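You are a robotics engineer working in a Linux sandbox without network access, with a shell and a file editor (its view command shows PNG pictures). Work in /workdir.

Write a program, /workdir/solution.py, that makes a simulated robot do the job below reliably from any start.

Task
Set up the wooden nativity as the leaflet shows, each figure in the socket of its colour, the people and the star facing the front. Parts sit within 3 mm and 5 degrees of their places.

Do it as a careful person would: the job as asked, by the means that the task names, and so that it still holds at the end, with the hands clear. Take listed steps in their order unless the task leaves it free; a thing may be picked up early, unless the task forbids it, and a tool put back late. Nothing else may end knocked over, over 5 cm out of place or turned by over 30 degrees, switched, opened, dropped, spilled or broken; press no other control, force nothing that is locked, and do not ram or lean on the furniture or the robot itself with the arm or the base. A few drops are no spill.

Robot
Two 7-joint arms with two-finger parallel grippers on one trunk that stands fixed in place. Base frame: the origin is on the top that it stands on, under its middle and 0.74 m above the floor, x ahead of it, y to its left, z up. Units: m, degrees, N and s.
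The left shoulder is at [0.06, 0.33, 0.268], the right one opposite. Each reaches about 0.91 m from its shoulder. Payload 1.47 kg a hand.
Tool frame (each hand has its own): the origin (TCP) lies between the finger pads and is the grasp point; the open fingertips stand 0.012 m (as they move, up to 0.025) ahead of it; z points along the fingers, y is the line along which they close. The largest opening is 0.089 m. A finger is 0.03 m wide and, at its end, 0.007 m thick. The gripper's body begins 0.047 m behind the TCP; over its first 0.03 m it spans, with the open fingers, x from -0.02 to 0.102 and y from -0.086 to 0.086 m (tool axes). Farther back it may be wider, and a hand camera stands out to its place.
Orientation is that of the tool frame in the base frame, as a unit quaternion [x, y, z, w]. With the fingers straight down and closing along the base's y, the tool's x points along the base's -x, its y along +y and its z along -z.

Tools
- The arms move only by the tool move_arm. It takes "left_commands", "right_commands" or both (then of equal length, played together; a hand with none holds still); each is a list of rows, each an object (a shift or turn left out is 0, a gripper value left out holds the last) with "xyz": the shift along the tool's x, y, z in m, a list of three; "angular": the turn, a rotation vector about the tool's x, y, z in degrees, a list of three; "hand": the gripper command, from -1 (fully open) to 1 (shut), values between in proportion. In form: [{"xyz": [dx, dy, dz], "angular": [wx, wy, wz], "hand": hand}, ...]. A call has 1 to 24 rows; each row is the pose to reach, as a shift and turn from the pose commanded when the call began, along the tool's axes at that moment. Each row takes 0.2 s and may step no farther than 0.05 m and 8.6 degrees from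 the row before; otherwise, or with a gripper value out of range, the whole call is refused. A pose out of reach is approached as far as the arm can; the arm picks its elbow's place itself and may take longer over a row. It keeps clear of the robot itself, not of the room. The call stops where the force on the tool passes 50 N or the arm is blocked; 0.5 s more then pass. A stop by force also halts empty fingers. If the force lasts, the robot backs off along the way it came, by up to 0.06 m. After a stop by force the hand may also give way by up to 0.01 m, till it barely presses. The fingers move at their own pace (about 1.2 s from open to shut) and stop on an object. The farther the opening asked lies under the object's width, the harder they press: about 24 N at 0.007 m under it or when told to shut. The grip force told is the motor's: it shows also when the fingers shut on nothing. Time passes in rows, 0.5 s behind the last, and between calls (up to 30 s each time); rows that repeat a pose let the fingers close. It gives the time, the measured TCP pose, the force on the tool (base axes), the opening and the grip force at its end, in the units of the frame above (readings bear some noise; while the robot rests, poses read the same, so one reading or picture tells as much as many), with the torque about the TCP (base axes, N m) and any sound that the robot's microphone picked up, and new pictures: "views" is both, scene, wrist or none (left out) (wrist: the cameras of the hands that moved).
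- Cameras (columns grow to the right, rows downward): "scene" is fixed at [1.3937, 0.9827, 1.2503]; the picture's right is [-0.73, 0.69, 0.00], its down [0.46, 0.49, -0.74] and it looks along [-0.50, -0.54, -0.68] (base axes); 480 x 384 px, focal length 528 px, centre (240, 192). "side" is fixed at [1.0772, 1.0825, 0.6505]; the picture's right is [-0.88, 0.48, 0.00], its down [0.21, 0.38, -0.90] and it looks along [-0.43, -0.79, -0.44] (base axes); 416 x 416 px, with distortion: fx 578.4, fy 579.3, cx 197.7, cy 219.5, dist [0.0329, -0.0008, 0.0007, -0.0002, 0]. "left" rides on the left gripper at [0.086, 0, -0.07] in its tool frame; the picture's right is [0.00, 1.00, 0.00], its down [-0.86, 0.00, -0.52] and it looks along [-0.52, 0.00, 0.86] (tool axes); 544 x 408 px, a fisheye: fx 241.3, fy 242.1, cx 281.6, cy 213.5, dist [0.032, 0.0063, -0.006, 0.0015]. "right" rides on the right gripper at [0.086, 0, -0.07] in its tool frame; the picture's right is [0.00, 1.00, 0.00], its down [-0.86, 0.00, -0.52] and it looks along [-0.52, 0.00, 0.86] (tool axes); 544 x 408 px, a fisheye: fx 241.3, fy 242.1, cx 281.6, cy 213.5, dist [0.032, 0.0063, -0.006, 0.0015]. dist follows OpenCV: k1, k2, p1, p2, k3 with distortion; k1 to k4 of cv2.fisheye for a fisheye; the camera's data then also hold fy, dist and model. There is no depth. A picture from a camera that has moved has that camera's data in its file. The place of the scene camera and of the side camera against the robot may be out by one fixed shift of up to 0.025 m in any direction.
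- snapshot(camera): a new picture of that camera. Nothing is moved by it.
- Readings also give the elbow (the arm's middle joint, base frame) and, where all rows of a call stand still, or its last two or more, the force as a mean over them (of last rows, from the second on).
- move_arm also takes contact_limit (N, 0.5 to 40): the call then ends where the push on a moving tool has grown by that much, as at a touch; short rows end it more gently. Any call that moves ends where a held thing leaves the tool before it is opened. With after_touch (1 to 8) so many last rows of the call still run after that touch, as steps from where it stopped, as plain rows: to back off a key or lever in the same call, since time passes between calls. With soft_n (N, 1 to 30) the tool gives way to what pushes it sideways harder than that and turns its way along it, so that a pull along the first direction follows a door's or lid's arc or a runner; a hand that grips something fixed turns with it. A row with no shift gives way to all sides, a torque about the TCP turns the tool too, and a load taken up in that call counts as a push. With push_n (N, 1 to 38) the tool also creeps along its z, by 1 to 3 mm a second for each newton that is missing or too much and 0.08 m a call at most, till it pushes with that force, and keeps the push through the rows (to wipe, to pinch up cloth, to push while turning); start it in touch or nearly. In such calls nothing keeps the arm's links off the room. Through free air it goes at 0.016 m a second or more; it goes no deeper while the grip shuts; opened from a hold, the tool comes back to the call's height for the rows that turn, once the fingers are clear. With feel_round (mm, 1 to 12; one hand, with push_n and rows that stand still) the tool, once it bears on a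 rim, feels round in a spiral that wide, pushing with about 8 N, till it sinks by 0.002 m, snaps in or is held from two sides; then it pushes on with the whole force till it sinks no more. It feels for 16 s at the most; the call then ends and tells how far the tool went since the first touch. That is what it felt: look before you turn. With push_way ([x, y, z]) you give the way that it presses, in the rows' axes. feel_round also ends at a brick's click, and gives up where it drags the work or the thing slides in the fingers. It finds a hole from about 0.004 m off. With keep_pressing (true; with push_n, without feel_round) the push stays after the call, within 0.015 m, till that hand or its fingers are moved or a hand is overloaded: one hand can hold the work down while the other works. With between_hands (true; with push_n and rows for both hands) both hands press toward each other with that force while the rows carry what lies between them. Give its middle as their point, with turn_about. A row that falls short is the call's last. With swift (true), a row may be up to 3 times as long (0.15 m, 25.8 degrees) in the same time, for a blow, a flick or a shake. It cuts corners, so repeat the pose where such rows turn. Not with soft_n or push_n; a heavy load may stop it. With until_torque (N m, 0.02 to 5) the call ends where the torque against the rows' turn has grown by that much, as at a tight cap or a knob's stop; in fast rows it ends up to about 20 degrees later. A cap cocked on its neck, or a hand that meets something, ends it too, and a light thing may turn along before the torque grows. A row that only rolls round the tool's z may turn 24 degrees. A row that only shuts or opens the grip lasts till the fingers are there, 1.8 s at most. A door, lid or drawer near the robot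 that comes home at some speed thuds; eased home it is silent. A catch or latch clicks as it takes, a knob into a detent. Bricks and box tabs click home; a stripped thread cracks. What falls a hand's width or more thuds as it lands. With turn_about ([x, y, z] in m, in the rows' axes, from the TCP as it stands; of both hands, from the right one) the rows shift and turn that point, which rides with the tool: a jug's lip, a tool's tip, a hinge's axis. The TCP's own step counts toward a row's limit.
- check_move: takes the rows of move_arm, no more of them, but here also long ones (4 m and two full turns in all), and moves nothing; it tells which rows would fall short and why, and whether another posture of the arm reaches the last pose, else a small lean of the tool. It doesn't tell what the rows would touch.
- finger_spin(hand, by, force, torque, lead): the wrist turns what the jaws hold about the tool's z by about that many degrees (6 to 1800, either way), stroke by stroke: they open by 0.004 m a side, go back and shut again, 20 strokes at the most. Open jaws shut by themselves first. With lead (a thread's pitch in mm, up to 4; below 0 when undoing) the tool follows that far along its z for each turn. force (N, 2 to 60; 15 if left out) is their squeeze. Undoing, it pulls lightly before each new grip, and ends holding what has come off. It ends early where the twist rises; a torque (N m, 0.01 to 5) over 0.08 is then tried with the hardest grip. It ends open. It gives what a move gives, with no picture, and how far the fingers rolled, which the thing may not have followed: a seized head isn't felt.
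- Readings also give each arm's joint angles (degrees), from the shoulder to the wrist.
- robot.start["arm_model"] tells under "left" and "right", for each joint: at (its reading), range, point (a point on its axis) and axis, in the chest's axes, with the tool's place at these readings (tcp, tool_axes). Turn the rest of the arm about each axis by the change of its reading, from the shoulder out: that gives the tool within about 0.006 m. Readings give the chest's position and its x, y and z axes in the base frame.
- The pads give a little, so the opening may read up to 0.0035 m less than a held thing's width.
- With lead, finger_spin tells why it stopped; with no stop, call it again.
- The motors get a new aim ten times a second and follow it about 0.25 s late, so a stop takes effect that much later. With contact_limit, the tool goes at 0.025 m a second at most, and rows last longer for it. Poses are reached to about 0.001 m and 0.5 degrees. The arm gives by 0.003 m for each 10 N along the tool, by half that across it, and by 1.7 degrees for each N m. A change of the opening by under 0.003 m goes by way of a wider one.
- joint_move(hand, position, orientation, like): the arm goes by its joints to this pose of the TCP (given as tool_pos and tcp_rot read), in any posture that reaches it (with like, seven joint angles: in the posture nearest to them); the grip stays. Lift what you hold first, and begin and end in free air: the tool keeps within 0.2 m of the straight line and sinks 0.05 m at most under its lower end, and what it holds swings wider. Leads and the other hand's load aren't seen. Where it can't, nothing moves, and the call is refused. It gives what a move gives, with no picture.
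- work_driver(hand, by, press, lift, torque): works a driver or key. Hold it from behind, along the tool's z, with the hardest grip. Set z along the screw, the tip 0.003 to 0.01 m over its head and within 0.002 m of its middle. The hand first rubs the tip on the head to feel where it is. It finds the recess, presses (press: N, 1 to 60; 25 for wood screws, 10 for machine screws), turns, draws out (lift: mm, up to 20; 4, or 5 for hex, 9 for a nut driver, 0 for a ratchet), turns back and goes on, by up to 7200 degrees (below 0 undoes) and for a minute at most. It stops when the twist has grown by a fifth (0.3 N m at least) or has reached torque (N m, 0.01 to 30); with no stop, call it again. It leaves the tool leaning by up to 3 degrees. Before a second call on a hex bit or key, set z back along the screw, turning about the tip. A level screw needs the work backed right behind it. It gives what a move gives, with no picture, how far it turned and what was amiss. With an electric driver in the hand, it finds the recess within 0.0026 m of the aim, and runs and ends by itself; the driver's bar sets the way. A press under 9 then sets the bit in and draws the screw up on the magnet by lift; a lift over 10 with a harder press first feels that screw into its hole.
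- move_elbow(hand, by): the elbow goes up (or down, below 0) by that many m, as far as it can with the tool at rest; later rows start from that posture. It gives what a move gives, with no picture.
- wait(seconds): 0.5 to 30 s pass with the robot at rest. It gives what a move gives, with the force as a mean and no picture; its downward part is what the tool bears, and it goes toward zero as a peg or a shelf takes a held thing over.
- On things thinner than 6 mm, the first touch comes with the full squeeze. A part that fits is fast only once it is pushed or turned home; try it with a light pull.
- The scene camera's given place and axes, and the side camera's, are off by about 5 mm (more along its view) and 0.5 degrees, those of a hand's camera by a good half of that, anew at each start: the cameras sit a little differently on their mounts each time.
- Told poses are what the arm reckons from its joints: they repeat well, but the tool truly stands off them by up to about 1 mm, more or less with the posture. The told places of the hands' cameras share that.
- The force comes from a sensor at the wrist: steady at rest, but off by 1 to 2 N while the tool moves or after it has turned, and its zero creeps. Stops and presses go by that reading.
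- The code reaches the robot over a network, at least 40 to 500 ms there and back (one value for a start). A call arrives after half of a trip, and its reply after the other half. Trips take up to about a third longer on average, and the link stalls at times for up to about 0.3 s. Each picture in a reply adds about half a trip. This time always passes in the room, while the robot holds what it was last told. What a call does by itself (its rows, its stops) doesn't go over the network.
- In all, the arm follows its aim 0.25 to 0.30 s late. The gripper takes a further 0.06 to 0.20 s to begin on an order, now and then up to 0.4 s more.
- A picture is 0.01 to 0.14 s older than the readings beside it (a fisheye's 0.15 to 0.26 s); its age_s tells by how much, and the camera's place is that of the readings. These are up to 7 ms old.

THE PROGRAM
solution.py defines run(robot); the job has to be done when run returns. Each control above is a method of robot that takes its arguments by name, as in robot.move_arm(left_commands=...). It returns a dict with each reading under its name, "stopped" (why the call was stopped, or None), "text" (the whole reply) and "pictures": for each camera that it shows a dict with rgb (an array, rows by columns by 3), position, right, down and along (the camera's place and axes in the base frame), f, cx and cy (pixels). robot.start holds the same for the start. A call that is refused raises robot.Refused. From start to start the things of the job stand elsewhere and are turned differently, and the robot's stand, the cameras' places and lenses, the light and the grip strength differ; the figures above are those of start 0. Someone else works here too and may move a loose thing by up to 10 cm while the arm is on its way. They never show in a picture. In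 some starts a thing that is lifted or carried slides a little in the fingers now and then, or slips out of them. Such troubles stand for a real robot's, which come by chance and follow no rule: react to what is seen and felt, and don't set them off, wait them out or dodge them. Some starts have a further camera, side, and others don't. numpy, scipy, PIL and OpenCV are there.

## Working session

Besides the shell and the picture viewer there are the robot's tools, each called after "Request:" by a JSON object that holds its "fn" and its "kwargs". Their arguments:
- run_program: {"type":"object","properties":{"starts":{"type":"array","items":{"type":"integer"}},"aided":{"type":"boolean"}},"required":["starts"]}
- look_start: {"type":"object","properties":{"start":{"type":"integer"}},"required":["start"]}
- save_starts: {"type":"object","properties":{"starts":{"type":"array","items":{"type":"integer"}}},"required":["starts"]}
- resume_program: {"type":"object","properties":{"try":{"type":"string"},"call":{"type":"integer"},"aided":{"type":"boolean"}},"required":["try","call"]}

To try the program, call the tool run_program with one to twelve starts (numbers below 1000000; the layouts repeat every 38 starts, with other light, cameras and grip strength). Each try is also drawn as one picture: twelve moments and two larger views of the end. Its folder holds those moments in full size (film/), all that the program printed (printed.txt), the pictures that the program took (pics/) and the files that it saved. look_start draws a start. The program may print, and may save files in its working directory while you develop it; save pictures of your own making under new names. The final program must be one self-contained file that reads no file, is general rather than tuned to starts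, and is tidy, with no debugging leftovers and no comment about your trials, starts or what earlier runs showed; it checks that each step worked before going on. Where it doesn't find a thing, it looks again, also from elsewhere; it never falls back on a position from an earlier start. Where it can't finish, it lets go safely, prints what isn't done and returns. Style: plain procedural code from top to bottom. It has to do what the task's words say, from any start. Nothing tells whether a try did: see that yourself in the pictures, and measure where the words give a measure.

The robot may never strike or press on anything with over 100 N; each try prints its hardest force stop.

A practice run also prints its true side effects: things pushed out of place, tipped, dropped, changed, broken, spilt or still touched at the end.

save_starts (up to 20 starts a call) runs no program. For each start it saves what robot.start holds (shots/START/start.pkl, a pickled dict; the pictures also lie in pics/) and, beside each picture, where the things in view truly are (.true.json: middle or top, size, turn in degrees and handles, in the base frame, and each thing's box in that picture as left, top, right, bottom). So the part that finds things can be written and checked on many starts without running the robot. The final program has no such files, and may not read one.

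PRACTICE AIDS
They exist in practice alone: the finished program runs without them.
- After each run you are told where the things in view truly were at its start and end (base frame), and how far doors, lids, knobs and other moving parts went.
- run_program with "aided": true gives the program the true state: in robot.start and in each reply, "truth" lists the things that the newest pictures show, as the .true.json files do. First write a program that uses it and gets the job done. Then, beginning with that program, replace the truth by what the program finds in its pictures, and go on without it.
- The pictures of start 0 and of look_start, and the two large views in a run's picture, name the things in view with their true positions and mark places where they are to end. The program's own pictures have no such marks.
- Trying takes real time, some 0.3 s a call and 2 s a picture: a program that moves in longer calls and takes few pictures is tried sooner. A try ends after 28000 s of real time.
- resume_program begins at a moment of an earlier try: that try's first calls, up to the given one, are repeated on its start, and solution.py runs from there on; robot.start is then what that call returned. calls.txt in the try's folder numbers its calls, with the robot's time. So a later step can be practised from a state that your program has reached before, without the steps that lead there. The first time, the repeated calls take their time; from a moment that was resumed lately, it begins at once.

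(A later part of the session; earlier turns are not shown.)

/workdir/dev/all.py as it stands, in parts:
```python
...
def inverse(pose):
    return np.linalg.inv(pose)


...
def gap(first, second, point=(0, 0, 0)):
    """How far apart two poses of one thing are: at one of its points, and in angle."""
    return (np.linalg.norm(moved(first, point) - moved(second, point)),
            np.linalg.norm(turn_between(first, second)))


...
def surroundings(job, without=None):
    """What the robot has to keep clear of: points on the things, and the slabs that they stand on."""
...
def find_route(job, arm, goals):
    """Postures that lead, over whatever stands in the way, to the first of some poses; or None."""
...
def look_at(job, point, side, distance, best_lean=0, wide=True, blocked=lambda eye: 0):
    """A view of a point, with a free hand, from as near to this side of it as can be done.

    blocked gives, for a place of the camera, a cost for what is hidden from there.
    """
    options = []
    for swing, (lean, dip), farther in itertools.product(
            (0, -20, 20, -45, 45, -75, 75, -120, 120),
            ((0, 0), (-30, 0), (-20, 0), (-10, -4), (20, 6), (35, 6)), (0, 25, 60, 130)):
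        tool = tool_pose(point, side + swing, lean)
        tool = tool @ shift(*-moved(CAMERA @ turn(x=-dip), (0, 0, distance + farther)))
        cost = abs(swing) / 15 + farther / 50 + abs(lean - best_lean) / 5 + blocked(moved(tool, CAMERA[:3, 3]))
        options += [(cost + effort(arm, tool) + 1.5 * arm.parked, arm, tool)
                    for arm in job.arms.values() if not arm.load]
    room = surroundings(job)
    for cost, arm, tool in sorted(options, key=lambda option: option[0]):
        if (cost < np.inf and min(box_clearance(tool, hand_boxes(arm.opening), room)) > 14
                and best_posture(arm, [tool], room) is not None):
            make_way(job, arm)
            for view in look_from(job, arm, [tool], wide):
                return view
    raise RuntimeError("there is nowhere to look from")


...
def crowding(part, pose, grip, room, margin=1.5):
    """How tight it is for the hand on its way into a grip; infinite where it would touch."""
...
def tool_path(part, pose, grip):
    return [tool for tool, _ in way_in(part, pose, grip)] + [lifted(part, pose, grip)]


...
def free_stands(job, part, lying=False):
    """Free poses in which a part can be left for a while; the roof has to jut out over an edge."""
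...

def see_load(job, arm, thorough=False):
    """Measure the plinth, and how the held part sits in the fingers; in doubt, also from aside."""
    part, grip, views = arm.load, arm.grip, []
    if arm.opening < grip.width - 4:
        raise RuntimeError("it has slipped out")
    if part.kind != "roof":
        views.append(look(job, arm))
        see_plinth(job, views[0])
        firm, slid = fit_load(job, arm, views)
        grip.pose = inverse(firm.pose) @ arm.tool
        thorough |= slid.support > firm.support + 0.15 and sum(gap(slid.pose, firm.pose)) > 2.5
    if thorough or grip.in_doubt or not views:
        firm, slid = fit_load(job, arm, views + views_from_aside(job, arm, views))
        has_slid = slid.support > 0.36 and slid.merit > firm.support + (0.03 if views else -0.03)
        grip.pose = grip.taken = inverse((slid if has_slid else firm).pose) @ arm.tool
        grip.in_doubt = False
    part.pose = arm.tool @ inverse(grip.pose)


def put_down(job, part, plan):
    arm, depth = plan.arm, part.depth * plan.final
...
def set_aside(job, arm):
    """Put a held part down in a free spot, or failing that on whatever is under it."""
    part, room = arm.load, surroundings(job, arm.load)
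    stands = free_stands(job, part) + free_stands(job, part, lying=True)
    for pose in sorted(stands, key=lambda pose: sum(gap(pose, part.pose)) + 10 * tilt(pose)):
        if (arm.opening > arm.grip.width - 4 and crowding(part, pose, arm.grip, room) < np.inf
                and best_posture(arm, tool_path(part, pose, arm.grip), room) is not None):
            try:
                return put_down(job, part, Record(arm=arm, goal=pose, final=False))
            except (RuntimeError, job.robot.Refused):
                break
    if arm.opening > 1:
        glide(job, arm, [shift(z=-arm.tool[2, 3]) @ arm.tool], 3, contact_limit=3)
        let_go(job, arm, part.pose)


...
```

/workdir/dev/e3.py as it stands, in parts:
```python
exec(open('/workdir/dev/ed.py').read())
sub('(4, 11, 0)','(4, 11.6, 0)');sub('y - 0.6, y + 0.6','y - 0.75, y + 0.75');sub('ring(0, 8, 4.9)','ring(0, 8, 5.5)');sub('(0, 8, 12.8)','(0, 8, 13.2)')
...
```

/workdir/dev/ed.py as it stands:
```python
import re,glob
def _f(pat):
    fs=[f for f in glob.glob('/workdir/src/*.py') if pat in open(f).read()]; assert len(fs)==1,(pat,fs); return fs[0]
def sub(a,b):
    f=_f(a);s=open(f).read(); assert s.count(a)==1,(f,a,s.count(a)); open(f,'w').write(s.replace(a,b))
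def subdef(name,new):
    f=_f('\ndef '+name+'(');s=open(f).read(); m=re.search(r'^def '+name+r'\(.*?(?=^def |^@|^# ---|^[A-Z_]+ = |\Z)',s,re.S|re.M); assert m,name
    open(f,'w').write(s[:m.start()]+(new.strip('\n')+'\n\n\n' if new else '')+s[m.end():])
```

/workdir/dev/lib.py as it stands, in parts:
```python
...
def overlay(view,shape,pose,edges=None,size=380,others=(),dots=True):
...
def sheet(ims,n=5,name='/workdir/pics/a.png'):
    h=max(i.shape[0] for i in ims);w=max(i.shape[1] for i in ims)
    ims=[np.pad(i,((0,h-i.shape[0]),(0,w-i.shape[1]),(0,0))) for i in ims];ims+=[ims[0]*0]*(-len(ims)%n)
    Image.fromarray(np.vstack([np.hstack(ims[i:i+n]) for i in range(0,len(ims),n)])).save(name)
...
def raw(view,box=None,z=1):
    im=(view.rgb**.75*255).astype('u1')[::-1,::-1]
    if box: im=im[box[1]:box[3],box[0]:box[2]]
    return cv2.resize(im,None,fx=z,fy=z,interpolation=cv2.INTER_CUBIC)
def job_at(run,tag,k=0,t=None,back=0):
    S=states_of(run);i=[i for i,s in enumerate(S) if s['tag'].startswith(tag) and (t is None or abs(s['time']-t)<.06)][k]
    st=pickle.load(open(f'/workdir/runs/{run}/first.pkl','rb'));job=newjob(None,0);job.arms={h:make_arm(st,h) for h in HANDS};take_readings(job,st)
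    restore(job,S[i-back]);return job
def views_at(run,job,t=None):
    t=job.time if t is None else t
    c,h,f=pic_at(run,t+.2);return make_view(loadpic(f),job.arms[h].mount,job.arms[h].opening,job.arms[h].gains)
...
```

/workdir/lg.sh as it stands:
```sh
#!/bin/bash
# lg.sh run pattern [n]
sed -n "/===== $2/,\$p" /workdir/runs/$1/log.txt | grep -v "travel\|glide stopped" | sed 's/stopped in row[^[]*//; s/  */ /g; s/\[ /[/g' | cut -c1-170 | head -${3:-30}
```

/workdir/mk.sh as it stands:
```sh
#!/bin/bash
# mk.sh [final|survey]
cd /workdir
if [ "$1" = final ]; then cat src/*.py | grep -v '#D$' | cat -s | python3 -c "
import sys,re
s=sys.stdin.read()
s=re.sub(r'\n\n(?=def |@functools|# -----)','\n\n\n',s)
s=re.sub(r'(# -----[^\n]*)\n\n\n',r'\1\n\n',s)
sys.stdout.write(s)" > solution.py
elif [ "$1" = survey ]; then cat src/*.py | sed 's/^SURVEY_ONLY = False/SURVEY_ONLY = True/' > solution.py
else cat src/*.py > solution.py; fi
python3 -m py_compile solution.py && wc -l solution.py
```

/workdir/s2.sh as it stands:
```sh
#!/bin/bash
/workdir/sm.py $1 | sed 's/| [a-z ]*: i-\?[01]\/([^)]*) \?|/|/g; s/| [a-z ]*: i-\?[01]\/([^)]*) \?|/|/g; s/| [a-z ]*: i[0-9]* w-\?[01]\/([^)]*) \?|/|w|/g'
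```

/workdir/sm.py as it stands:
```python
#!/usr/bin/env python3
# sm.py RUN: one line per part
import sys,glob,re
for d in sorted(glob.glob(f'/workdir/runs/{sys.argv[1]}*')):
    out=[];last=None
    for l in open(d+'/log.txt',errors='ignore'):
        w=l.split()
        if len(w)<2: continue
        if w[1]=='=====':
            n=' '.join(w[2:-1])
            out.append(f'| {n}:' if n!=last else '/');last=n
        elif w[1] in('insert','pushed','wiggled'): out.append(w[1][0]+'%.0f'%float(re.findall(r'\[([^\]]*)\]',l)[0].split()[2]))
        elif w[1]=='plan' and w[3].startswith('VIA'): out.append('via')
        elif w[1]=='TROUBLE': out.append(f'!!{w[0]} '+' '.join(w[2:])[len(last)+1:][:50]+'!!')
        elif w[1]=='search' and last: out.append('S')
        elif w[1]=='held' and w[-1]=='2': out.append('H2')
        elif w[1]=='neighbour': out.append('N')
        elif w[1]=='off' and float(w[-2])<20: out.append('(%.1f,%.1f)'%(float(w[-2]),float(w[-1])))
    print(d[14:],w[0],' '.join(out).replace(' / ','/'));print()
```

Request:
{"fn": "run_program", "kwargs": {"starts": [208,212,176,177,178,179]}}

```text
start 208: the program ran to its end; ended at 1165 s after 684 calls; force stops 0; side effects: none; picture: runs/027_start208/film.png
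truly, at the start (base frame, m): nativity plinth middle [0.489, 0.057, 0.01], turned 92.0 degrees; painted back wall middle [0.442, -0.254, 0.057], turned 89.0 degrees; little fence middle [0.491, -0.306, 0.036], turned 89.0 degrees; stable post middle [0.463, -0.365, 0.066], turned 89.0 degrees; little fence middle [0.493, -0.206, 0.036], turned 89.0 degrees; stable post middle [0.469, -0.145, 0.066], turned 89.0 degrees; straw roof middle [0.629, -0.259, 0.031], turned 89.0 degrees; flowered gable middle [0.658, 0.055, 0.027], turned -93.0 degrees; gilt star middle [0.535, -0.175, 0.03], turned 56.0 degrees; mother figure middle [0.513, 0.37, 0.042], turned 90.0 degrees; father figure middle [0.47, 0.428, 0.042], turned -57.0 degrees; angel figure middle [0.452, 0.295, 0.042], turned 90.0 degrees; red king figure middle [0.513, 0.445, 0.042], turned 90.0 degrees; green king figure middle [0.453, 0.37, 0.042], turned 90.0 degrees; purple king figure middle [0.513, 0.295, 0.042], turned 90.0 degrees; llama figure middle [0.573, 0.447, 0.044], turned 90.0 degrees
truly, at the end (base frame, m): nativity plinth middle [0.49, 0.056, 0.01], turned 92.0 degrees; painted back wall middle [0.412, 0.054, 0.057], turned 92.0 degrees; little fence middle [0.408, 0.174, 0.036], turned 92.0 degrees; stable post middle [0.479, 0.128, 0.066], turned 102.0 degrees; little fence middle [0.417, -0.068, 0.036], turned 92.0 degrees; stable post middle [0.486, -0.016, 0.066], turned 78.0 degrees; straw roof middle [0.451, 0.054, 0.109], turned 93.0 degrees; flowered gable middle [0.483, 0.056, 0.139], turned 92.0 degrees; gilt star middle [0.482, 0.057, 0.176], turned 92.0 degrees; mother figure middle [0.452, 0.013, 0.042], turned 92.0 degrees; father figure middle [0.449, 0.095, 0.042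], turned 91.0 degrees; angel figure middle [0.548, 0.01, 0.042], turned 93.0 degrees; red king figure middle [0.544, 0.099, 0.042], turned 93.0 degrees; green king figure middle [0.543, 0.143, 0.042], turned 93.0 degrees; purple king figure middle [0.542, 0.189, 0.042], turned 92.0 degrees; llama figure middle [0.551, -0.058, 0.044], turned 92.0 degrees
right post: it met something
red king: stopped (left hand): the held thing left the tool; the commanded pose is now the measured one
The nativity is set up.

start 212: the program ran to its end; ended at 1156 s after 663 calls; force stops 0; side effects: none; picture: runs/027_start212/film.png
truly, at the start (base frame, m): nativity plinth middle [0.491, -0.038, 0.01], turned 90.0 degrees; painted back wall middle [0.431, -0.355, 0.057], turned 90.0 degrees; little fence middle [0.481, -0.405, 0.036], turned 90.0 degrees; stable post middle [0.455, -0.465, 0.066], turned 90.0 degrees; little fence middle [0.481, -0.305, 0.036], turned 90.0 degrees; stable post middle [0.455, -0.245, 0.066], turned 90.0 degrees; straw roof middle [0.618, -0.355, 0.031], turned 90.0 degrees; flowered gable middle [0.429, -0.582, 0.027], turned 174.0 degrees; gilt star middle [0.531, -0.255, 0.03], turned 90.0 degrees; mother figure middle [0.503, 0.268, 0.042], turned 97.0 degrees; father figure middle [0.434, 0.335, 0.042], turned 97.0 degrees; angel figure middle [0.452, 0.186, 0.042], turned 97.0 degrees; red king figure middle [0.494, 0.343, 0.042], turned 97.0 degrees; green king figure middle [0.444, 0.261, 0.042], turned 97.0 degrees; purple king figure middle [0.513, 0.194, 0.042], turned 97.0 degrees; llama figure middle [0.553, 0.352, 0.044], turned 97.0 degrees
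truly, at the end (base frame, m): nativity plinth middle [0.492, -0.038, 0.01], turned 90.0 degrees; painted back wall middle [0.414, -0.038, 0.057], turned 90.0 degrees; little fence middle [0.414, 0.083, 0.036], turned 90.0 degrees; stable post middle [0.483, 0.033, 0.066], turned 100.0 degrees; little fence middle [0.414, -0.159, 0.036], turned 90.0 degrees; stable post middle [0.483, -0.111, 0.066], turned 90.0 degrees; straw roof middle [0.451, -0.039, 0.109], turned 90.0 degrees; flowered gable middle [0.484, -0.039, 0.139], turned 90.0 degrees; gilt star middle [0.485, -0.039, 0.176], turned 90.0 degrees; mother figure middle [0.452, -0.08, 0.042], turned 91.0 degrees; father figure middle [0.452, 0.002, 0.042], turned 89.0 degrees; angel figure middle [0.547, -0.087, 0.042], turned 91.0 degrees; red king figure middle [0.548, 0.002, 0.042], turned 89.0 degrees; green king figure middle [0.548, 0.047, 0.042], turned 90.0 degrees; purple king figure middle [0.547, 0.091, 0.042], turned 91.0 degrees; llama figure middle [0.548, -0.155, 0.044], turned 90.0 degrees
The nativity is set up.

start 176: the program ran to its end; ended at 1073 s after 656 calls; force stops 0; side effects: none; picture: runs/027_start176/film.png
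truly, at the start (base frame, m): nativity plinth middle [0.463, 0.015, 0.01], turned 90.0 degrees; painted back wall middle [0.389, -0.316, 0.057], turned 91.0 degrees; little fence middle [0.44, -0.365, 0.036], turned 91.0 degrees; stable post middle [0.415, -0.426, 0.066], turned 91.0 degrees; little fence middle [0.438, -0.265, 0.036], turned 91.0 degrees; stable post middle [0.411, -0.206, 0.066], turned 91.0 degrees; straw roof middle [0.576, -0.312, 0.031], turned 91.0 degrees; flowered gable middle [0.227, -0.429, 0.027], turned -60.0 degrees; gilt star middle [0.47, -0.197, 0.03], turned -2.0 degrees; mother figure middle [0.463, 0.32, 0.042], turned 90.0 degrees; father figure middle [0.422, 0.4, 0.042], turned 96.0 degrees; angel figure middle [0.402, 0.245, 0.042], turned 90.0 degrees; red king figure middle [0.475, 0.405, 0.042], turned -166.0 degrees; green king figure middle [0.403, 0.32, 0.042], turned 90.0 degrees; purple king figure middle [0.463, 0.245, 0.042], turned 90.0 degrees; llama figure middle [0.523, 0.397, 0.044], turned 90.0 degrees
truly, at the end (base frame, m): nativity plinth middle [0.463, 0.015, 0.01], turned 90.0 degrees; painted back wall middle [0.385, 0.015, 0.057], turned 90.0 degrees; little fence middle [0.384, 0.136, 0.036], turned 90.0 degrees; stable post middle [0.455, -0.057, 0.066], turned 86.0 degrees; little fence middle [0.385, -0.106, 0.036], turned 90.0 degrees; stable post middle [0.455, 0.087, 0.066], turned 86.0 degrees; straw roof middle [0.423, 0.016, 0.109], turned 90.0 degrees; flowered gable middle [0.455, 0.016, 0.139], turned 90.0 degrees; gilt star middle [0.454, 0.016, 0.176], turned 90.0 degrees; mother figure middle [0.423, -0.027, 0.042], turned 91.0 degrees; father figure middle [0.422, 0.056, 0.042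], turned 91.0 degrees; angel figure middle [0.518, -0.033, 0.042], turned 90.0 degrees; red king figure middle [0.519, 0.055, 0.042], turned 90.0 degrees; green king figure middle [0.519, 0.1, 0.042], turned 90.0 degrees; purple king figure middle [0.518, 0.145, 0.042], turned 90.0 degrees; llama figure middle [0.519, -0.101, 0.044], turned 90.0 degrees
The nativity is set up.

start 177: the program ran to its end; ended at 1125 s after 693 calls; force stops 0; side effects: none; picture: runs/027_start177/film.png
truly, at the start (base frame, m): nativity plinth middle [0.51, -0.043, 0.01], turned 91.0 degrees; painted back wall middle [0.431, -0.355, 0.057], turned 90.0 degrees; little fence middle [0.481, -0.405, 0.036], turned 90.0 degrees; stable post middle [0.455, -0.465, 0.066], turned 90.0 degrees; little fence middle [0.481, -0.305, 0.036], turned 90.0 degrees; stable post middle [0.455, -0.245, 0.066], turned 90.0 degrees; straw roof middle [0.618, -0.355, 0.031], turned 90.0 degrees; flowered gable middle [0.695, -0.384, 0.027], turned -89.0 degrees; gilt star middle [0.531, -0.255, 0.03], turned 90.0 degrees; mother figure middle [0.513, 0.27, 0.042], turned 90.0 degrees; father figure middle [0.453, 0.345, 0.042], turned 90.0 degrees; angel figure middle [0.452, 0.195, 0.042], turned 90.0 degrees; red king figure middle [0.507, 0.337, 0.042], turned 104.0 degrees; green king figure middle [0.453, 0.27, 0.042], turned 90.0 degrees; purple king figure middle [0.513, 0.195, 0.042], turned 90.0 degrees; llama figure middle [0.573, 0.347, 0.044], turned 90.0 degrees
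truly, at the end (base frame, m): nativity plinth middle [0.51, -0.042, 0.01], turned 90.0 degrees; painted back wall middle [0.432, -0.043, 0.057], turned 90.0 degrees; little fence middle [0.431, 0.079, 0.036], turned 90.0 degrees; stable post middle [0.502, 0.03, 0.066], turned 99.0 degrees; little fence middle [0.433, -0.164, 0.036], turned 91.0 degrees; stable post middle [0.503, -0.114, 0.066], turned 94.0 degrees; straw roof middle [0.47, -0.043, 0.109], turned 90.0 degrees; flowered gable middle [0.502, -0.042, 0.139], turned 90.0 degrees; gilt star middle [0.502, -0.042, 0.176], turned 91.0 degrees; mother figure middle [0.47, -0.084, 0.042], turned 89.0 degrees; father figure middle [0.47, -0.002, 0.042], turned 89.0 degrees; angel figure middle [0.566, -0.09, 0.042], turned 91.0 degrees; red king figure middle [0.566, -0.002, 0.042], turned 90.0 degrees; green king figure middle [0.566, 0.044, 0.042], turned 90.0 degrees; purple king figure middle [0.565, 0.088, 0.042], turned 91.0 degrees; llama figure middle [0.567, -0.158, 0.044], turned 90.0 degrees
manger: it has turned too far in the fingers
wall: stopped (right hand): the held thing left the tool; the commanded pose is now the measured one
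The nativity is set up.

start 178: the program ran to its end; ended at 1042 s after 660 calls; force stops 0; side effects: none; picture: runs/027_start178/film.png
truly, at the start (base frame, m): nativity plinth middle [0.498, -0.043, 0.01], turned -3.0 degrees; painted back wall middle [0.381, -0.305, 0.057], turned 90.0 degrees; little fence middle [0.431, -0.355, 0.036], turned 90.0 degrees; stable post middle [0.405, -0.415, 0.066], turned 90.0 degrees; little fence middle [0.431, -0.255, 0.036], turned 90.0 degrees; stable post middle [0.405, -0.195, 0.066], turned 90.0 degrees; straw roof middle [0.568, -0.305, 0.031], turned 90.0 degrees; flowered gable middle [0.293, -0.32, 0.027], turned 67.0 degrees; gilt star middle [0.481, -0.205, 0.03], turned 90.0 degrees; mother figure middle [0.463, 0.32, 0.042], turned 90.0 degrees; father figure middle [0.403, 0.395, 0.042], turned 90.0 degrees; angel figure middle [0.402, 0.245, 0.042], turned 90.0 degrees; red king figure middle [0.463, 0.395, 0.042], turned 90.0 degrees; green king figure middle [0.403, 0.32, 0.042], turned 90.0 degrees; purple king figure middle [0.463, 0.245, 0.042], turned 90.0 degrees; llama figure middle [0.532, 0.409, 0.044], turned 30.0 degrees
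truly, at the end (base frame, m): nativity plinth middle [0.499, -0.043, 0.01], turned -3.0 degrees; painted back wall middle [0.503, 0.035, 0.057], turned -3.0 degrees; little fence middle [0.382, 0.041, 0.036], turned 177.0 degrees; stable post middle [0.427, -0.031, 0.066], turned 86.0 degrees; little fence middle [0.624, 0.029, 0.036], turned -3.0 degrees; stable post middle [0.571, -0.039, 0.066], turned 77.0 degrees; straw roof middle [0.501, -0.002, 0.109], turned -3.0 degrees; flowered gable middle [0.5, -0.034, 0.139], turned -3.0 degrees; gilt star middle [0.5, -0.034, 0.176], turned -3.0 degrees; mother figure middle [0.46, -0.001, 0.042], turned -3.0 degrees; father figure middle [0.542, -0.005, 0.042], turned -2.0 degrees; angel figure middle [0.448, -0.096, 0.042], turned -3.0 degrees; red king figure middle [0.536, -0.101, 0.042], turned -4.0 degrees; green king figure middle [0.582, -0.104, 0.042], turned -3.0 degrees; purple king figure middle [0.626, -0.105, 0.042], turned -2.0 degrees; llama figure middle [0.38, -0.093, 0.044], turned -3.0 degrees
The nativity is set up.

start 179: the program ran to its end; ended at 1045 s after 643 calls; force stops 0; side effects: none; picture: runs/027_start179/film.png
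truly, at the start (base frame, m): nativity plinth middle [0.452, -0.039, 0.01], turned 90.0 degrees; painted back wall middle [0.371, -0.354, 0.057], turned 87.0 degrees; little fence middle [0.418, -0.406, 0.036], turned 87.0 degrees; stable post middle [0.389, -0.465, 0.066], turned 87.0 degrees; little fence middle [0.423, -0.306, 0.036], turned 87.0 degrees; stable post middle [0.4, -0.245, 0.066], turned 87.0 degrees; straw roof middle [0.557, -0.363, 0.031], turned 87.0 degrees; flowered gable middle [0.635, -0.057, 0.027], turned 83.0 degrees; gilt star middle [0.469, -0.241, 0.03], turned -88.0 degrees; mother figure middle [0.463, 0.27, 0.042], turned 90.0 degrees; father figure middle [0.403, 0.345, 0.042], turned 90.0 degrees; angel figure middle [0.402, 0.195, 0.042], turned 90.0 degrees; red king figure middle [0.463, 0.345, 0.042], turned 90.0 degrees; green king figure middle [0.403, 0.27, 0.042], turned 90.0 degrees; purple king figure middle [0.463, 0.195, 0.042], turned 90.0 degrees; llama figure middle [0.523, 0.347, 0.044], turned 90.0 degrees
truly, at the end (base frame, m): nativity plinth middle [0.452, -0.039, 0.01], turned 90.0 degrees; painted back wall middle [0.374, -0.039, 0.057], turned 90.0 degrees; little fence middle [0.374, 0.083, 0.036], turned 90.0 degrees; stable post middle [0.444, 0.033, 0.066], turned 72.0 degrees; little fence middle [0.375, -0.16, 0.036], turned 90.0 degrees; stable post middle [0.445, -0.111, 0.066], turned 99.0 degrees; straw roof middle [0.412, -0.038, 0.109], turned 90.0 degrees; flowered gable middle [0.445, -0.039, 0.139], turned 90.0 degrees; gilt star middle [0.445, -0.039, 0.176], turned -90.0 degrees; mother figure middle [0.413, -0.08, 0.042], turned 90.0 degrees; father figure middle [0.413, 0.002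, 0.042], turned 91.0 degrees; angel figure middle [0.508, -0.087, 0.042], turned 90.0 degrees; red king figure middle [0.509, 0.001, 0.042], turned 89.0 degrees; green king figure middle [0.509, 0.046, 0.042], turned 90.0 degrees; purple king figure middle [0.508, 0.092, 0.042], turned 91.0 degrees; llama figure middle [0.509, -0.156, 0.044], turned 90.0 degrees
manger: it is no longer where it was
The nativity is set up.
```

```bash
cd /workdir; ./s2.sh 027; ls runs/027_start179; cat > /tmp/a.py <<'E'
exec(open('/workdir/dev/lib.py').read())
ims=[]
for run in ('027_start179','027_start176','027_start177'):
  for k in (0,-1):
    job=job_at(run,'see star',k);v=views_at(run,job);p=job.things['star']
    ims.append(overlay(v,p.shape,p.pose,dots=False))
sheet(ims,4)
E
timeout 300 python3 /tmp/a.py
```

```text
027_start176 1070.5 | father: i-0/(0.6,127.1) i1/(1.5,1.4) |w| left fence: i11 w4 w0/(0.4,0.8) | roof: i-0/(0.5,2.0) | star: H2 i9 w9 w-1/(0.6,3.3) | green king: i0/(1.6,1.0) | purple king: i0/(1.3,0.6)

027_start177 1122.7 | manger: !!149.5 it has turned too far in the fingers!!/S (0.5,0.7) | ox: i0/(1.2,0.2) | donkey: i11 w4 w-0/(0.6,1.1) | wall: !!452.5 stopped (right hand): the held thing left the tool!!/i11 w5 w0/(1.2,0.5) | left post: H2 i1/(0.6,0.0) | gable: i3 w3 w3 p3 w3/(1.0,0.8) | llama: via i0/i1/(0.9,0.8) |w| purple king: i10 w-0/(1.4,0.6)

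027_start178 1039.1 | father: i-0/(1.3,1.1) | wall: i11 w2 w0/(1.9,0.4) | left fence: i13 w6 w1/(0.8,0.8) | roof: via i20/S i-0/(0.3,0.2) | angel: i-0/(0.7,0.2) |w| purple king: i-0/(1.3,1.3)

027_start179 1041.9 | manger: !!128.2 it is no longer where it was!!/i0/(0.3,0.4) |w| mother: i10 w0/(0.9,0.4) |w| ox: i11 w-0/(0.9,0.9) |w| wall: i11 w-0/(1.4,0.5) | left fence: i12 w2 w1/(0.6,0.5) | right fence: i11 w5 w-0/(1.0,0.4) | gable: i1/(0.4,0.9) |w| purple king: i1/(1.4,1.1)

027_start208 1161.6 | father: i-0/(0.7,0.6) |w| left fence: i13 w4 w2 p2 w2/(0.9,0.3) | right post: !!615.4 it met something!!/S (0.9,0.0) |w| red king: !!942.9 stopped (left hand): the held thing left the tool;!!/i0/(1.5,0.5) |w| purple king: i0/(1.1,8.4) i11 w1/(1.1,0.6)

027_start212 1151.8 | baby: i4 w4 w-1/(0.5,0.5) | donkey: i0/(0.7,1.8) | left fence: i13 w13 w5 p1/(0.9,0.5) | roof: i1/(1.1,1.9) | angel: i10 w0/(0.9,3.4) i11 w0/(0.9,1.3) |w| purple king: i1/(1.3,0.8)

calls.txt
film
film.png
first.pkl
log.txt
pics
printed.txt
solution.py
states.pkl
survey.pkl
```

View /workdir/pics/a.png

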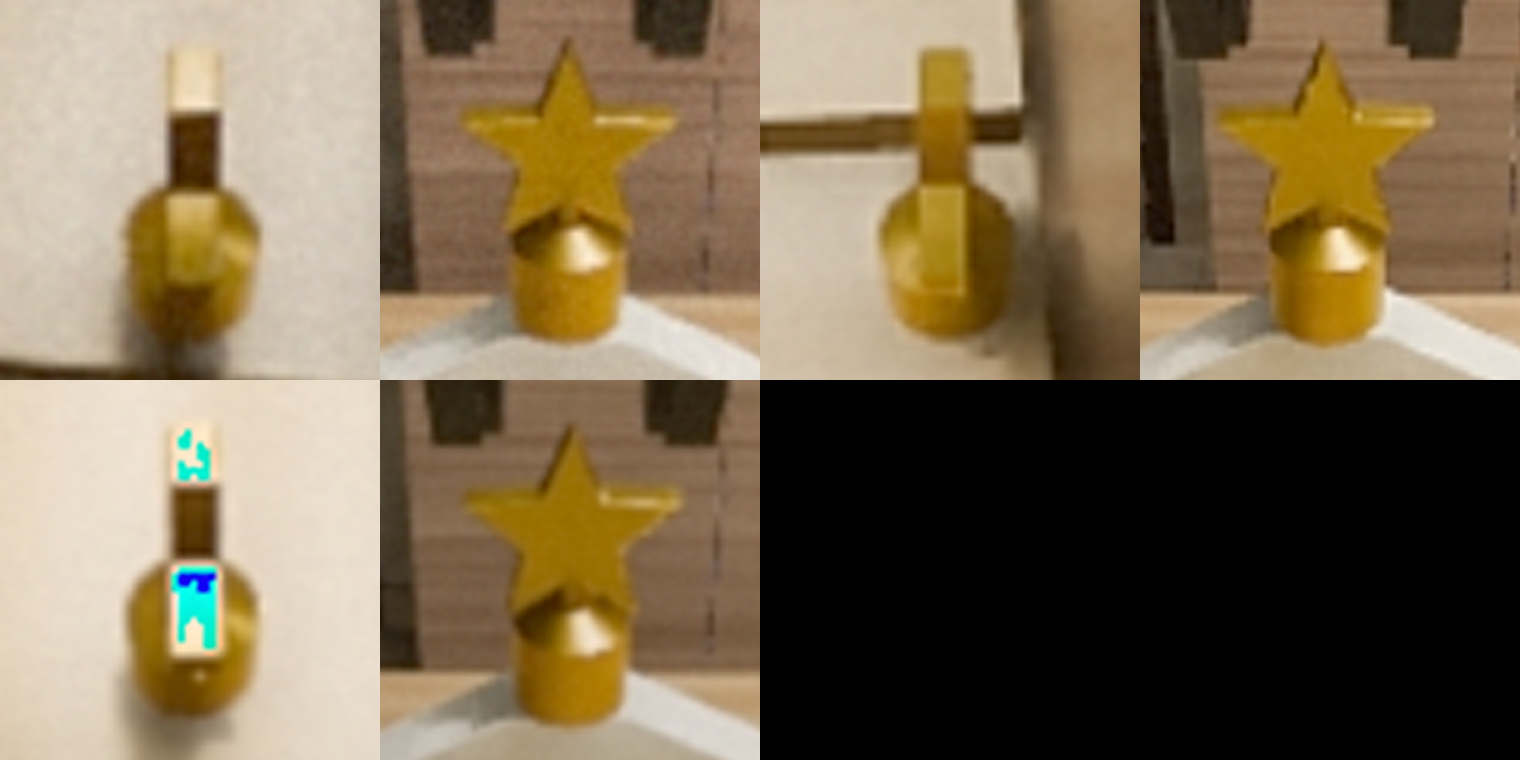

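```bash
cd /workdir && ./lg.sh 027_start177 "manger 0" 26; echo; ./lg.sh 027_start208 "right post 0" 24; echo; ./lg.sh 027_start176 "father 0" 10;  ./lg.sh 027_start179 "manger 0" 10; grep "last look" runs/027*/log.txt | cut -c1-330
```

```text
 90.2 ===== manger 0
 90.2 off manger 380.08 47.16
 90.2 plan left final 24 [0. -0. 40.91] [-0. 0. -1.] [-0. -1. 0.] 2 2.3218288 [0. 0.]
 126.5 see manger [-0.43 -0.1 -0. ] [0. -0. 0.43] sup 0.7 190 plain inf rival 0.66
 132.4 shut 24.1 0.07 0.81 [0.4 -0.1 0.1]
 135.2 lifted 24.1 [0.1 0.4 -0.7]
 138.9 plinth [-0. -0.1 0.05 -0.09 -0.01 0.06] 0.86 643
 138.9 held [-0.12 0.03 -0.01 -0. -0.01 -0. ] 0.14 69 | slid [-0.08 0.09 4.58] [0. -24.58 -0. ] 0.46 1
 149.5 held [-0.12 0.03 -0.01 -0. -0.01 -0. ] 0.14 69 | slid [-0.08 0.09 4.58] [0. -24.58 -0. ] 0.46 1
 149.5 TROUBLE manger it has turned too far in the fingers
 149.5 ===== manger 1
 157.4 plinth [-0.02 -0.29 -0.02 -0.04 -0.04 -0.12] 0.86 576
 161.2 plinth [0.23 0.38 0.03 0. -0.02 0.1 ] 0.87 634
 165.3 plinth [0.09 0.53 -0.02 0. 0.01 0.02] 0.87 609
 165.3 free [478.6 -42.59 7.81] 0.31 0.68 13957.66 | standing 0.67 13998.45
 165.3 search manger [478.7 -42.64 8. ] -89.9 0.0 sup 0.67 462.15 col 1.77 plain inf
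 173.6 plinth [-0.27 0.23 0.16 -0.05 0.05 0.13] 0.88 642
 173.6 see manger [0.02 -0.33 0.23] [-0.51 -0.11 -0.1 ] sup 0.68 164 plain inf rival 0.52
 173.6 off manger 0.45 0.72
 173.6 ===== baby 0
 175.9 off baby 378.44 108.46
 175.9 plan left final 16 [0. -0. 32.79] [-0. 0. -1.] [-0. -1. 0.] 20 6.9464 [0. 2.7]
 184.1 see baby [-0.52 -0.38 -0. ] [-0. -0. 3.68] sup 0.61 115 plain inf rival 0.62
 189.9 shut 16.0 0.24 0.19 [0.2 -0.6 0.3]
 192.7 lifted 16.0 [0.4 0. 0. ]
 196.2 plinth [0.39 0.04 0.04 -0.03 -0.02 -0.01] 0.87 629

 590.4 ===== right post 0
 590.4 off right post 493.29 0.0
 590.4 plan right final 16 [-0. 0. 86.99] [0. -0. -1.] [0.71 0.71 0. ] 2 2.5594764 [0. 0.]
 598.5 see right post [-0.37 -0.13 -0. ] [0. -0. -1.62] sup 0.74 96 plain inf rival 0.53
 605.0 shut 16.1 -0.32 0.69 [0. 0.2 -0.3]
 608.0 lifted 16.1 [-0.2 -0.1 -0.4]
 612.3 plinth [-0.32 0.24 -0.07 -0.02 -0.05 0.04] 0.81 410
 612.3 held [0.16 -0.41 0.01 -0.02 -0.08 -0. ] 0.54 116 | slid [-0.03 -0.41 0.28] [-0.02 -0.29 -0. ] 0.54 1
 615.4 TROUBLE right post it met something
 615.4 ===== right post 1
 629.3 plinth [0.35 -0. -0.09 0.1 -0.09 0.03] 0.75 365
 629.3 see right post [-1.25 -0.74 0. ] [0. 0. 1.5] sup 0.32 109 plain inf rival 0.36
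 641.3 plinth [-0.03 -0.07 0.06 0.03 -0.07 -0.02] 0.78 331
 652.8 plinth [0.96 -1.01 -0.27 -0.13 -0.21 0.02] 0.78 370
 657.0 plinth [1.22 -1.34 0.24 -0.12 -0.02 -0.11] 0.79 279
 657.0 free [478.25 128.98 8.08] 0.14 0.77 4889.9 | standing 0.77 5177.03
 657.0 search right post [478.14 128.77 8. ] -66.78 0.0 sup 0.77 275.7 col 1.46 plain inf
 666.0 plinth [2.02 -0.74 -0.14 0. -0.07 0.2 ] 0.75 320
 666.0 see right post [-0.2 0.26 0.31] [-0.31 -0.26 3.04] sup 0.76 148 plain inf rival 0.5
 666.0 off right post 0.87 0.03
 666.0 ===== roof 0
 674.4 see roof [-1.43 0.21 -0. ] [-0. -0. -0.64] sup 0.51 344 plain 32.64 rival 0.48
 674.4 off roof 368.02 4.7
 674.4 plan right final 6 [-106.68 0. 3. ] [1. 0. 0.] [-0. -1. -0.] 2 17.585178 [0. 1.39]

 241.8 ===== father 0
 248.4 see father [0.99 -0.11 -0. ] [-0. 0. 0.72] sup 0.72 73 plain 3.8 rival 0.36
 255.5 see father [-0.71 -0.37 -0. ] [-0. 0. -8.02] sup 0.8 203 plain 1.26 rival 0.42
 264.5 see father [0.02 0.47 -0. ] [0. -0. 126.47] sup 0.81 198 plain 4.73 rival 0.44
 269.9 see father [-0.45 -0.68 -0. ] [0. 0. -91.73] sup 0.7 176 plain 0.21 rival 0.54
 278.6 see father [0.38 0.06 -0. ] [0. -0. 53.2] sup 0.78 200 plain 1.07 rival 0.36
 284.6 see father [-0.61 1.06 -0. ] [-0. 0. -59.06] sup 0.76 169 plain 1.2 rival 0.43
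 284.6 off father 344.58 132.04
 284.6 plan left final 24.2 [-0. -0. 42.91] [0. 0. -1.] [-0.97 0.26 0. ] 2 2.7204013 [0. 0.26]
 290.4 see father [0.67 -0.47 -0. ] [-0. 0. -126.69] sup 0.59 187 plain 12.31 rival 0.35
 91.6 ===== manger 0
 91.6 off manger 342.72 35.93
 91.6 plan left final 24 [-0. 0. 40.91] [0. -0. -1.] [0. 1. 0.] 2 2.2600017 [0. 0.]
 128.2 see manger [-0.78 0.78 -0. ] [0. 0. -4.81] sup 0.43 192 plain inf rival 0.6
 128.2 TROUBLE manger it is no longer where it was
 128.2 ===== manger 1
 132.7 see manger [-0.12 -0.49 -0. ] [0. -0. -0.63] sup 0.67 274 plain inf rival 0.59
 132.7 off manger 342.27 35.3
 132.7 plan left final 24 [-0. 0. 40.91] [0. -0. -1.] [0. 1. 0.] 2 2.2566261 [0. 0.]
 136.8 see manger [0.52 -0.24 -0. ] [0. -0. 0.65] sup 0.58 193 plain inf rival 0.55
runs/027_start176/log.txt:1056.8 last look ox 0.67/224 donkey 0.55/185 left fen 0.73/251 right fe 0.62/213 left pos 0.73/143 right po 0.65/127 roof 0.62/371 gable 0.67/561 star 0.70/191 llama 0.71/296 angel 0.67/324 red king 0.63/274 green ki 0.66/243 purple k 0.68/222
runs/027_start176/log.txt:1070.5 last look ox 0.67/222 donkey 0.55/181 left fen 0.73/246 right fe 0.62/207 left pos 0.73/141 right po 0.67/135 roof 0.64/370 gable 0.67/549 star 0.68/185 llama 0.71/298 angel 0.67/318 red king 0.63/275 green ki 0.67/241 purple k 0.66/221
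runs/027_start177/log.txt:1110.9 last look ox 0.63/200 donkey 0.53/201 left fen 0.68/230 right fe 0.65/237 left pos 0.75/144 right po 0.60/139 roof 0.57/387 gable 0.67/553 star 0.66/180 llama 0.66/278 angel 0.58/299 red king 0.59/273 green ki 0.59/249 purple k 0.61/235
runs/027_start177/log.txt:1122.7 last look ox 0.62/201 donkey 0.56/203 left fen 0.67/231 right fe 0.65/234 left pos 0.77/144 right po 0.62/142 roof 0.59/385 gable 0.67/553 star 0.67/181 llama 0.67/284 angel 0.61/302 red king 0.59/272 green ki 0.61/255 purple k 0.63/234
runs/027_start178/log.txt:1032.0 last look ox 0.63/213 donkey 0.70/205 left fen 0.77/228 right fe 0.74/220 left pos 0.74/136 right po 0.68/131 roof 0.72/363 gable 0.69/689 star 0.66/193 llama 0.76/283 angel 0.69/326 red king 0.73/292 green ki 0.76/280 purple k 0.69/269
runs/027_start178/log.txt:1039.1 last look ox 0.67/211 donkey 0.71/206 left fen 0.75/235 right fe 0.73/223 left pos 0.75/134 right po 0.71/128 roof 0.72/362 gable 0.70/690 star 0.65/189 llama 0.75/283 angel 0.72/326 red king 0.74/291 green ki 0.77/279 purple k 0.71/269
runs/027_start179/log.txt:1028.1 last look ox 0.62/185 donkey 0.59/227 left fen 0.66/216 right fe 0.67/237 left pos 0.75/137 right po 0.63/144 roof 0.65/362 gable 0.69/637 star 0.70/177 llama 0.69/257 angel 0.61/308 red king 0.55/286 green ki 0.59/285 purple k 0.61/277
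runs/027_start179/log.txt:1041.9 last look ox 0.63/185 donkey 0.53/227 left fen 0.66/218 right fe 0.66/243 left pos 0.74/138 right po 0.59/141 roof 0.64/360 gable 0.69/621 star 0.67/176 llama 0.69/262 angel 0.64/305 red king 0.57/286 green ki 0.56/286 purple k 0.59/273
runs/027_start208/log.txt:1147.5 last look ox 0.63/193 donkey 0.54/201 left fen 0.55/228 right fe 0.63/229 left pos 0.75/133 right po 0.65/140 roof 0.56/380 gable 0.66/533 star 0.66/175 llama 0.65/273 angel 0.60/298 red king 0.58/261 green ki 0.54/241 purple k 0.56/227
runs/027_start208/log.txt:1161.6 last look ox 0.64/193 donkey 0.53/197 left fen 0.58/227 right fe 0.63/229 left pos 0.76/135 right po 0.70/137 roof 0.54/382 gable 0.66/527 star 0.66/173 llama 0.66/271 angel 0.62/295 red king 0.57/261 green ki 0.54/242 purple k 0.57/226
runs/027_start212/log.txt:1138.9 last look ox 0.64/200 donkey 0.59/196 left fen 0.71/230 right fe 0.64/235 left pos 0.77/138 right po 0.72/135 roof 0.58/382 gable 0.68/504 star 0.66/176 llama 0.67/281 angel 0.61/304 red king 0.60/270 green ki 0.59/243 purple k 0.59/229
runs/027_start212/log.txt:1151.8 last look ox 0.63/198 donkey 0.56/200 left fen 0.68/236 right fe 0.64/242 left pos 0.75/141 right po 0.67/140 roof 0.60/380 gable 0.68/486 star 0.71/173 llama 0.66/278 angel 0.61/308 red king 0.58/270 green ki 0.60/240 purple k 0.59/228
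```

```bash
cd /workdir && awk '$1>=138 && $1<=158' runs/027_start177/log.txt | cut -c1-220; echo; awk '$1>=612 && $1<=630' runs/027_start208/log.txt | cut -c1-220; cat > /tmp/a.py <<'E'
exec(open('/workdir/dev/lib.py').read())
ims=[]
for run,tag,h in (('027_start177','===== manger 1','left'),('027_start208','===== right post 1','right')):
    job=job_at(run,tag);arm=job.arms[h];part=arm.load;room=surroundings(job,part)
    print(arm.opening,arm.tool[:3,3])
    st=free_stands(job,part);print(len(st),[round(crowding(part,p,arm.grip,room),1) for p in st][:40])
    p=sorted(st,key=lambda pose: sum(gap(pose, part.pose)))[0]
    print(find_route(job,arm,tool_path(part,p,arm.grip)[::-1]))
    for t in ((138.9,157.4) if h=='left' else (612.3,629.3)):
        j=job_at(run,'plinth',t=t);v=views_at(run,j);ims.append(raw(v))
sheet(ims,2)
E
timeout 300 python3 /tmp/a.py
```

```text
 138.9   plinth [-0.   -0.1   0.05 -0.09 -0.01  0.06] 0.86 643
 138.9   held [-0.12  0.03 -0.01 -0.   -0.01 -0.  ] 0.14 69 | slid [-0.08  0.09  4.58] [  0.   -24.58  -0.  ] 0.46 1
 138.9   travel right [ 570. -171.  217.] [ 6. 24. -0. 89. 26. 84. 54.] 53 9.6 4
 148.5   travel right [ 485. -520.  290.] [-24.  -3.  -0. 110.  -0.  73.   1.] 3 1.0 8
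 149.5   held [-0.12  0.03 -0.01 -0.   -0.01 -0.  ] 0.14 69 | slid [-0.08  0.09  4.58] [  0.   -24.58  -0.  ] 0.46 1
 149.5   TROUBLE manger it has turned too far in the fingers
 149.5 ===== manger 1
 151.8   travel left [476. -76.  96.] [ 49.  42.   0.  77. -12.  77. -33.] 1 2.4 8
 157.4   plinth [-0.02 -0.29 -0.02 -0.04 -0.04 -0.12] 0.86 576
 157.4   travel left [506. -36.  96.] [34. 39. -0. 82. 15. 73. 41.] 1 2.7 8

 612.3   plinth [-0.32  0.24 -0.07 -0.02 -0.05  0.04] 0.81 410
 612.3   held [ 0.16 -0.41  0.01 -0.02 -0.08 -0.  ] 0.54 116 | slid [-0.03 -0.41  0.28] [-0.02 -0.29 -0.  ] 0.54 1
 615.4   glide stopped stopped in row 8 (right hand): the force on the tool changed by as much as was asked; the  [0.  0.4 0.6]
 615.4   TROUBLE right post it met something
 615.4 ===== right post 1
 617.7   glide stopped stopped in row 2 (right hand): the force on the tool changed by as much as was asked; the  [0.2 0.  0.4]
 621.3   travel right [478. 129. 280.] [47. 30.  1. 67. -1. 82. 61.] 0 1.3 2
 622.6   travel right [464. 120. 212.] [  48.   27.    0.   83.   -0.   70. -164.] 2 5.4 2
 629.3   plinth [ 0.35 -0.   -0.09  0.1  -0.09  0.03] 0.75 365
 629.3   see right post [-1.25 -0.74  0.  ] [0.  0.  1.5] sup 0.32 109 plain inf rival 0.36
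 629.3   travel right [464. 121. 280.] [  46.   27.    3.   73.   -1.   81. -163.] 1 2.0 4
0.0 [478.4 -42.7 112.9]
40 [0.0, 0.0, 0.0, 0.0, 0.0, 0.0, 0.0, 0.0, 0.0, 0.0, 0.0, 0.0, 0.0, 0.0, 0.0, 0.0, 0.0, 0.0, 0.0, 0.0, 0.0, 0.0, 0.0, 0.0, 0.0, 0.0, 0.0, 0.0, 0.0, 0.0, 0.0, 0.0, 0.0, 0.0, 0.0, 0.0, 0.0, 0.0, 0.0, 0.0]
[array([ 41.67,  21.83,  -0.08, 113.31, -33.2 ,  30.23,  68.42])]
5.8999999999999995 [478.9 129.1 139.5]
80 [0.0, 0.0, 0.0, 0.0, 0.0, 0.0, 0.0, 0.0, 0.0, 0.0, 0.0, 0.0, 0.0, 0.0, 0.0, 0.0, inf, inf, 0.0, 0.0, inf, inf, 0.0, 0.0, 0.0, 0.0, 0.0, 0.0, 0.0, 0.0, 0.0, 0.0, 0.0, 0.0, 0.0, 0.0, 0.0, 0.0, 0.0, 0.0]
[array([46.59, 39.27, -0.03, 70.65, -0.02, 70.02, 46.55])]
```

View /workdir/pics/a.png

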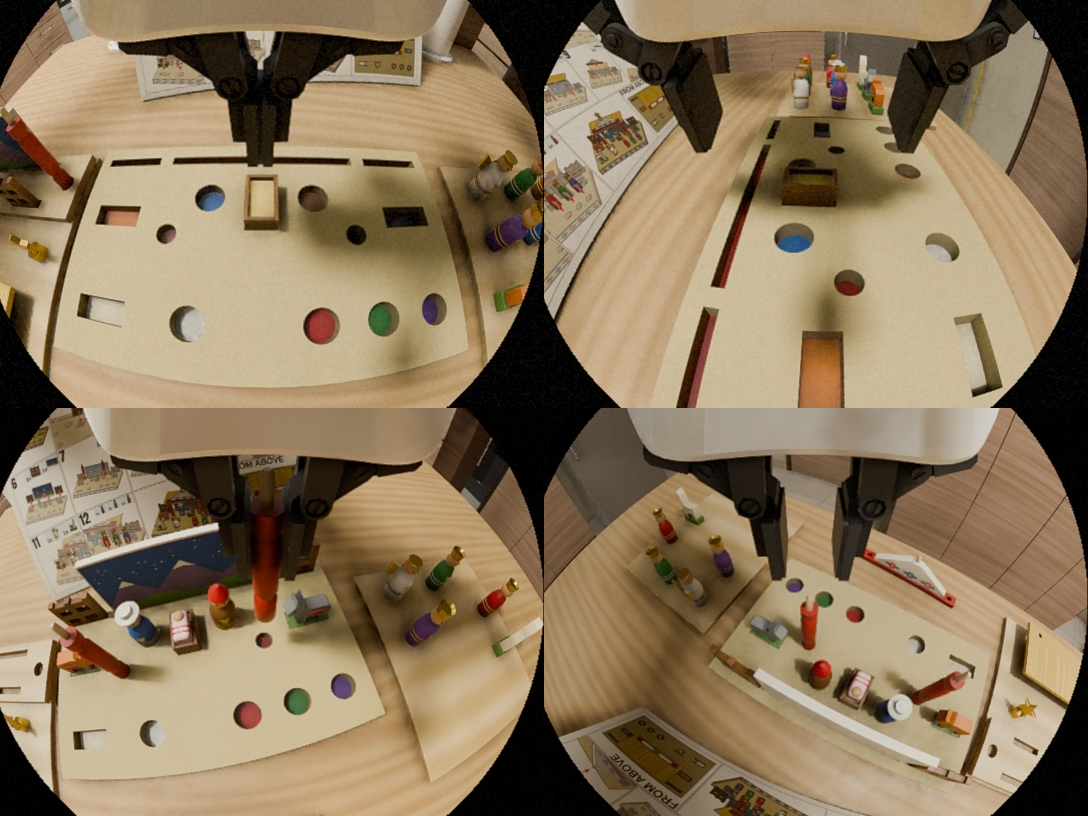

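```bash
cd /workdir && cat > /tmp/ed1.py <<'E'
exec(open('/workdir/dev/ed.py').read())
sub('''    part, grip, views = arm.load, arm.grip, []
    if arm.opening < grip.width - 4:
        raise RuntimeError("it has slipped out")
''','''    part, grip, views = arm.load, arm.grip, []
''')
sub('''    if thorough or grip.in_doubt or not views:
''','''    if has_hold(arm) and (thorough or grip.in_doubt or not views):
''')
sub('''        grip.in_doubt = False
    part.pose = arm.tool @ inverse(grip.pose)
''','''        grip.in_doubt = False
    if not has_hold(arm):
        raise RuntimeError("it has slipped out")
    part.pose = arm.tool @ inverse(grip.pose)
''')
sub('''def see_load(''','''def has_hold(arm):
    return arm.opening > arm.grip.width - 4


def see_load(''')
sub("if (arm.opening > arm.grip.width - 4 and crowding(","if (has_hold(arm) and crowding(")
sub("abs(swing) / 15 + farther / 50 +","abs(swing) / 15 + farther / 25 +")
E
python3 /tmp/ed1.py && ./mk.sh
```

```text
2115 solution.py
```

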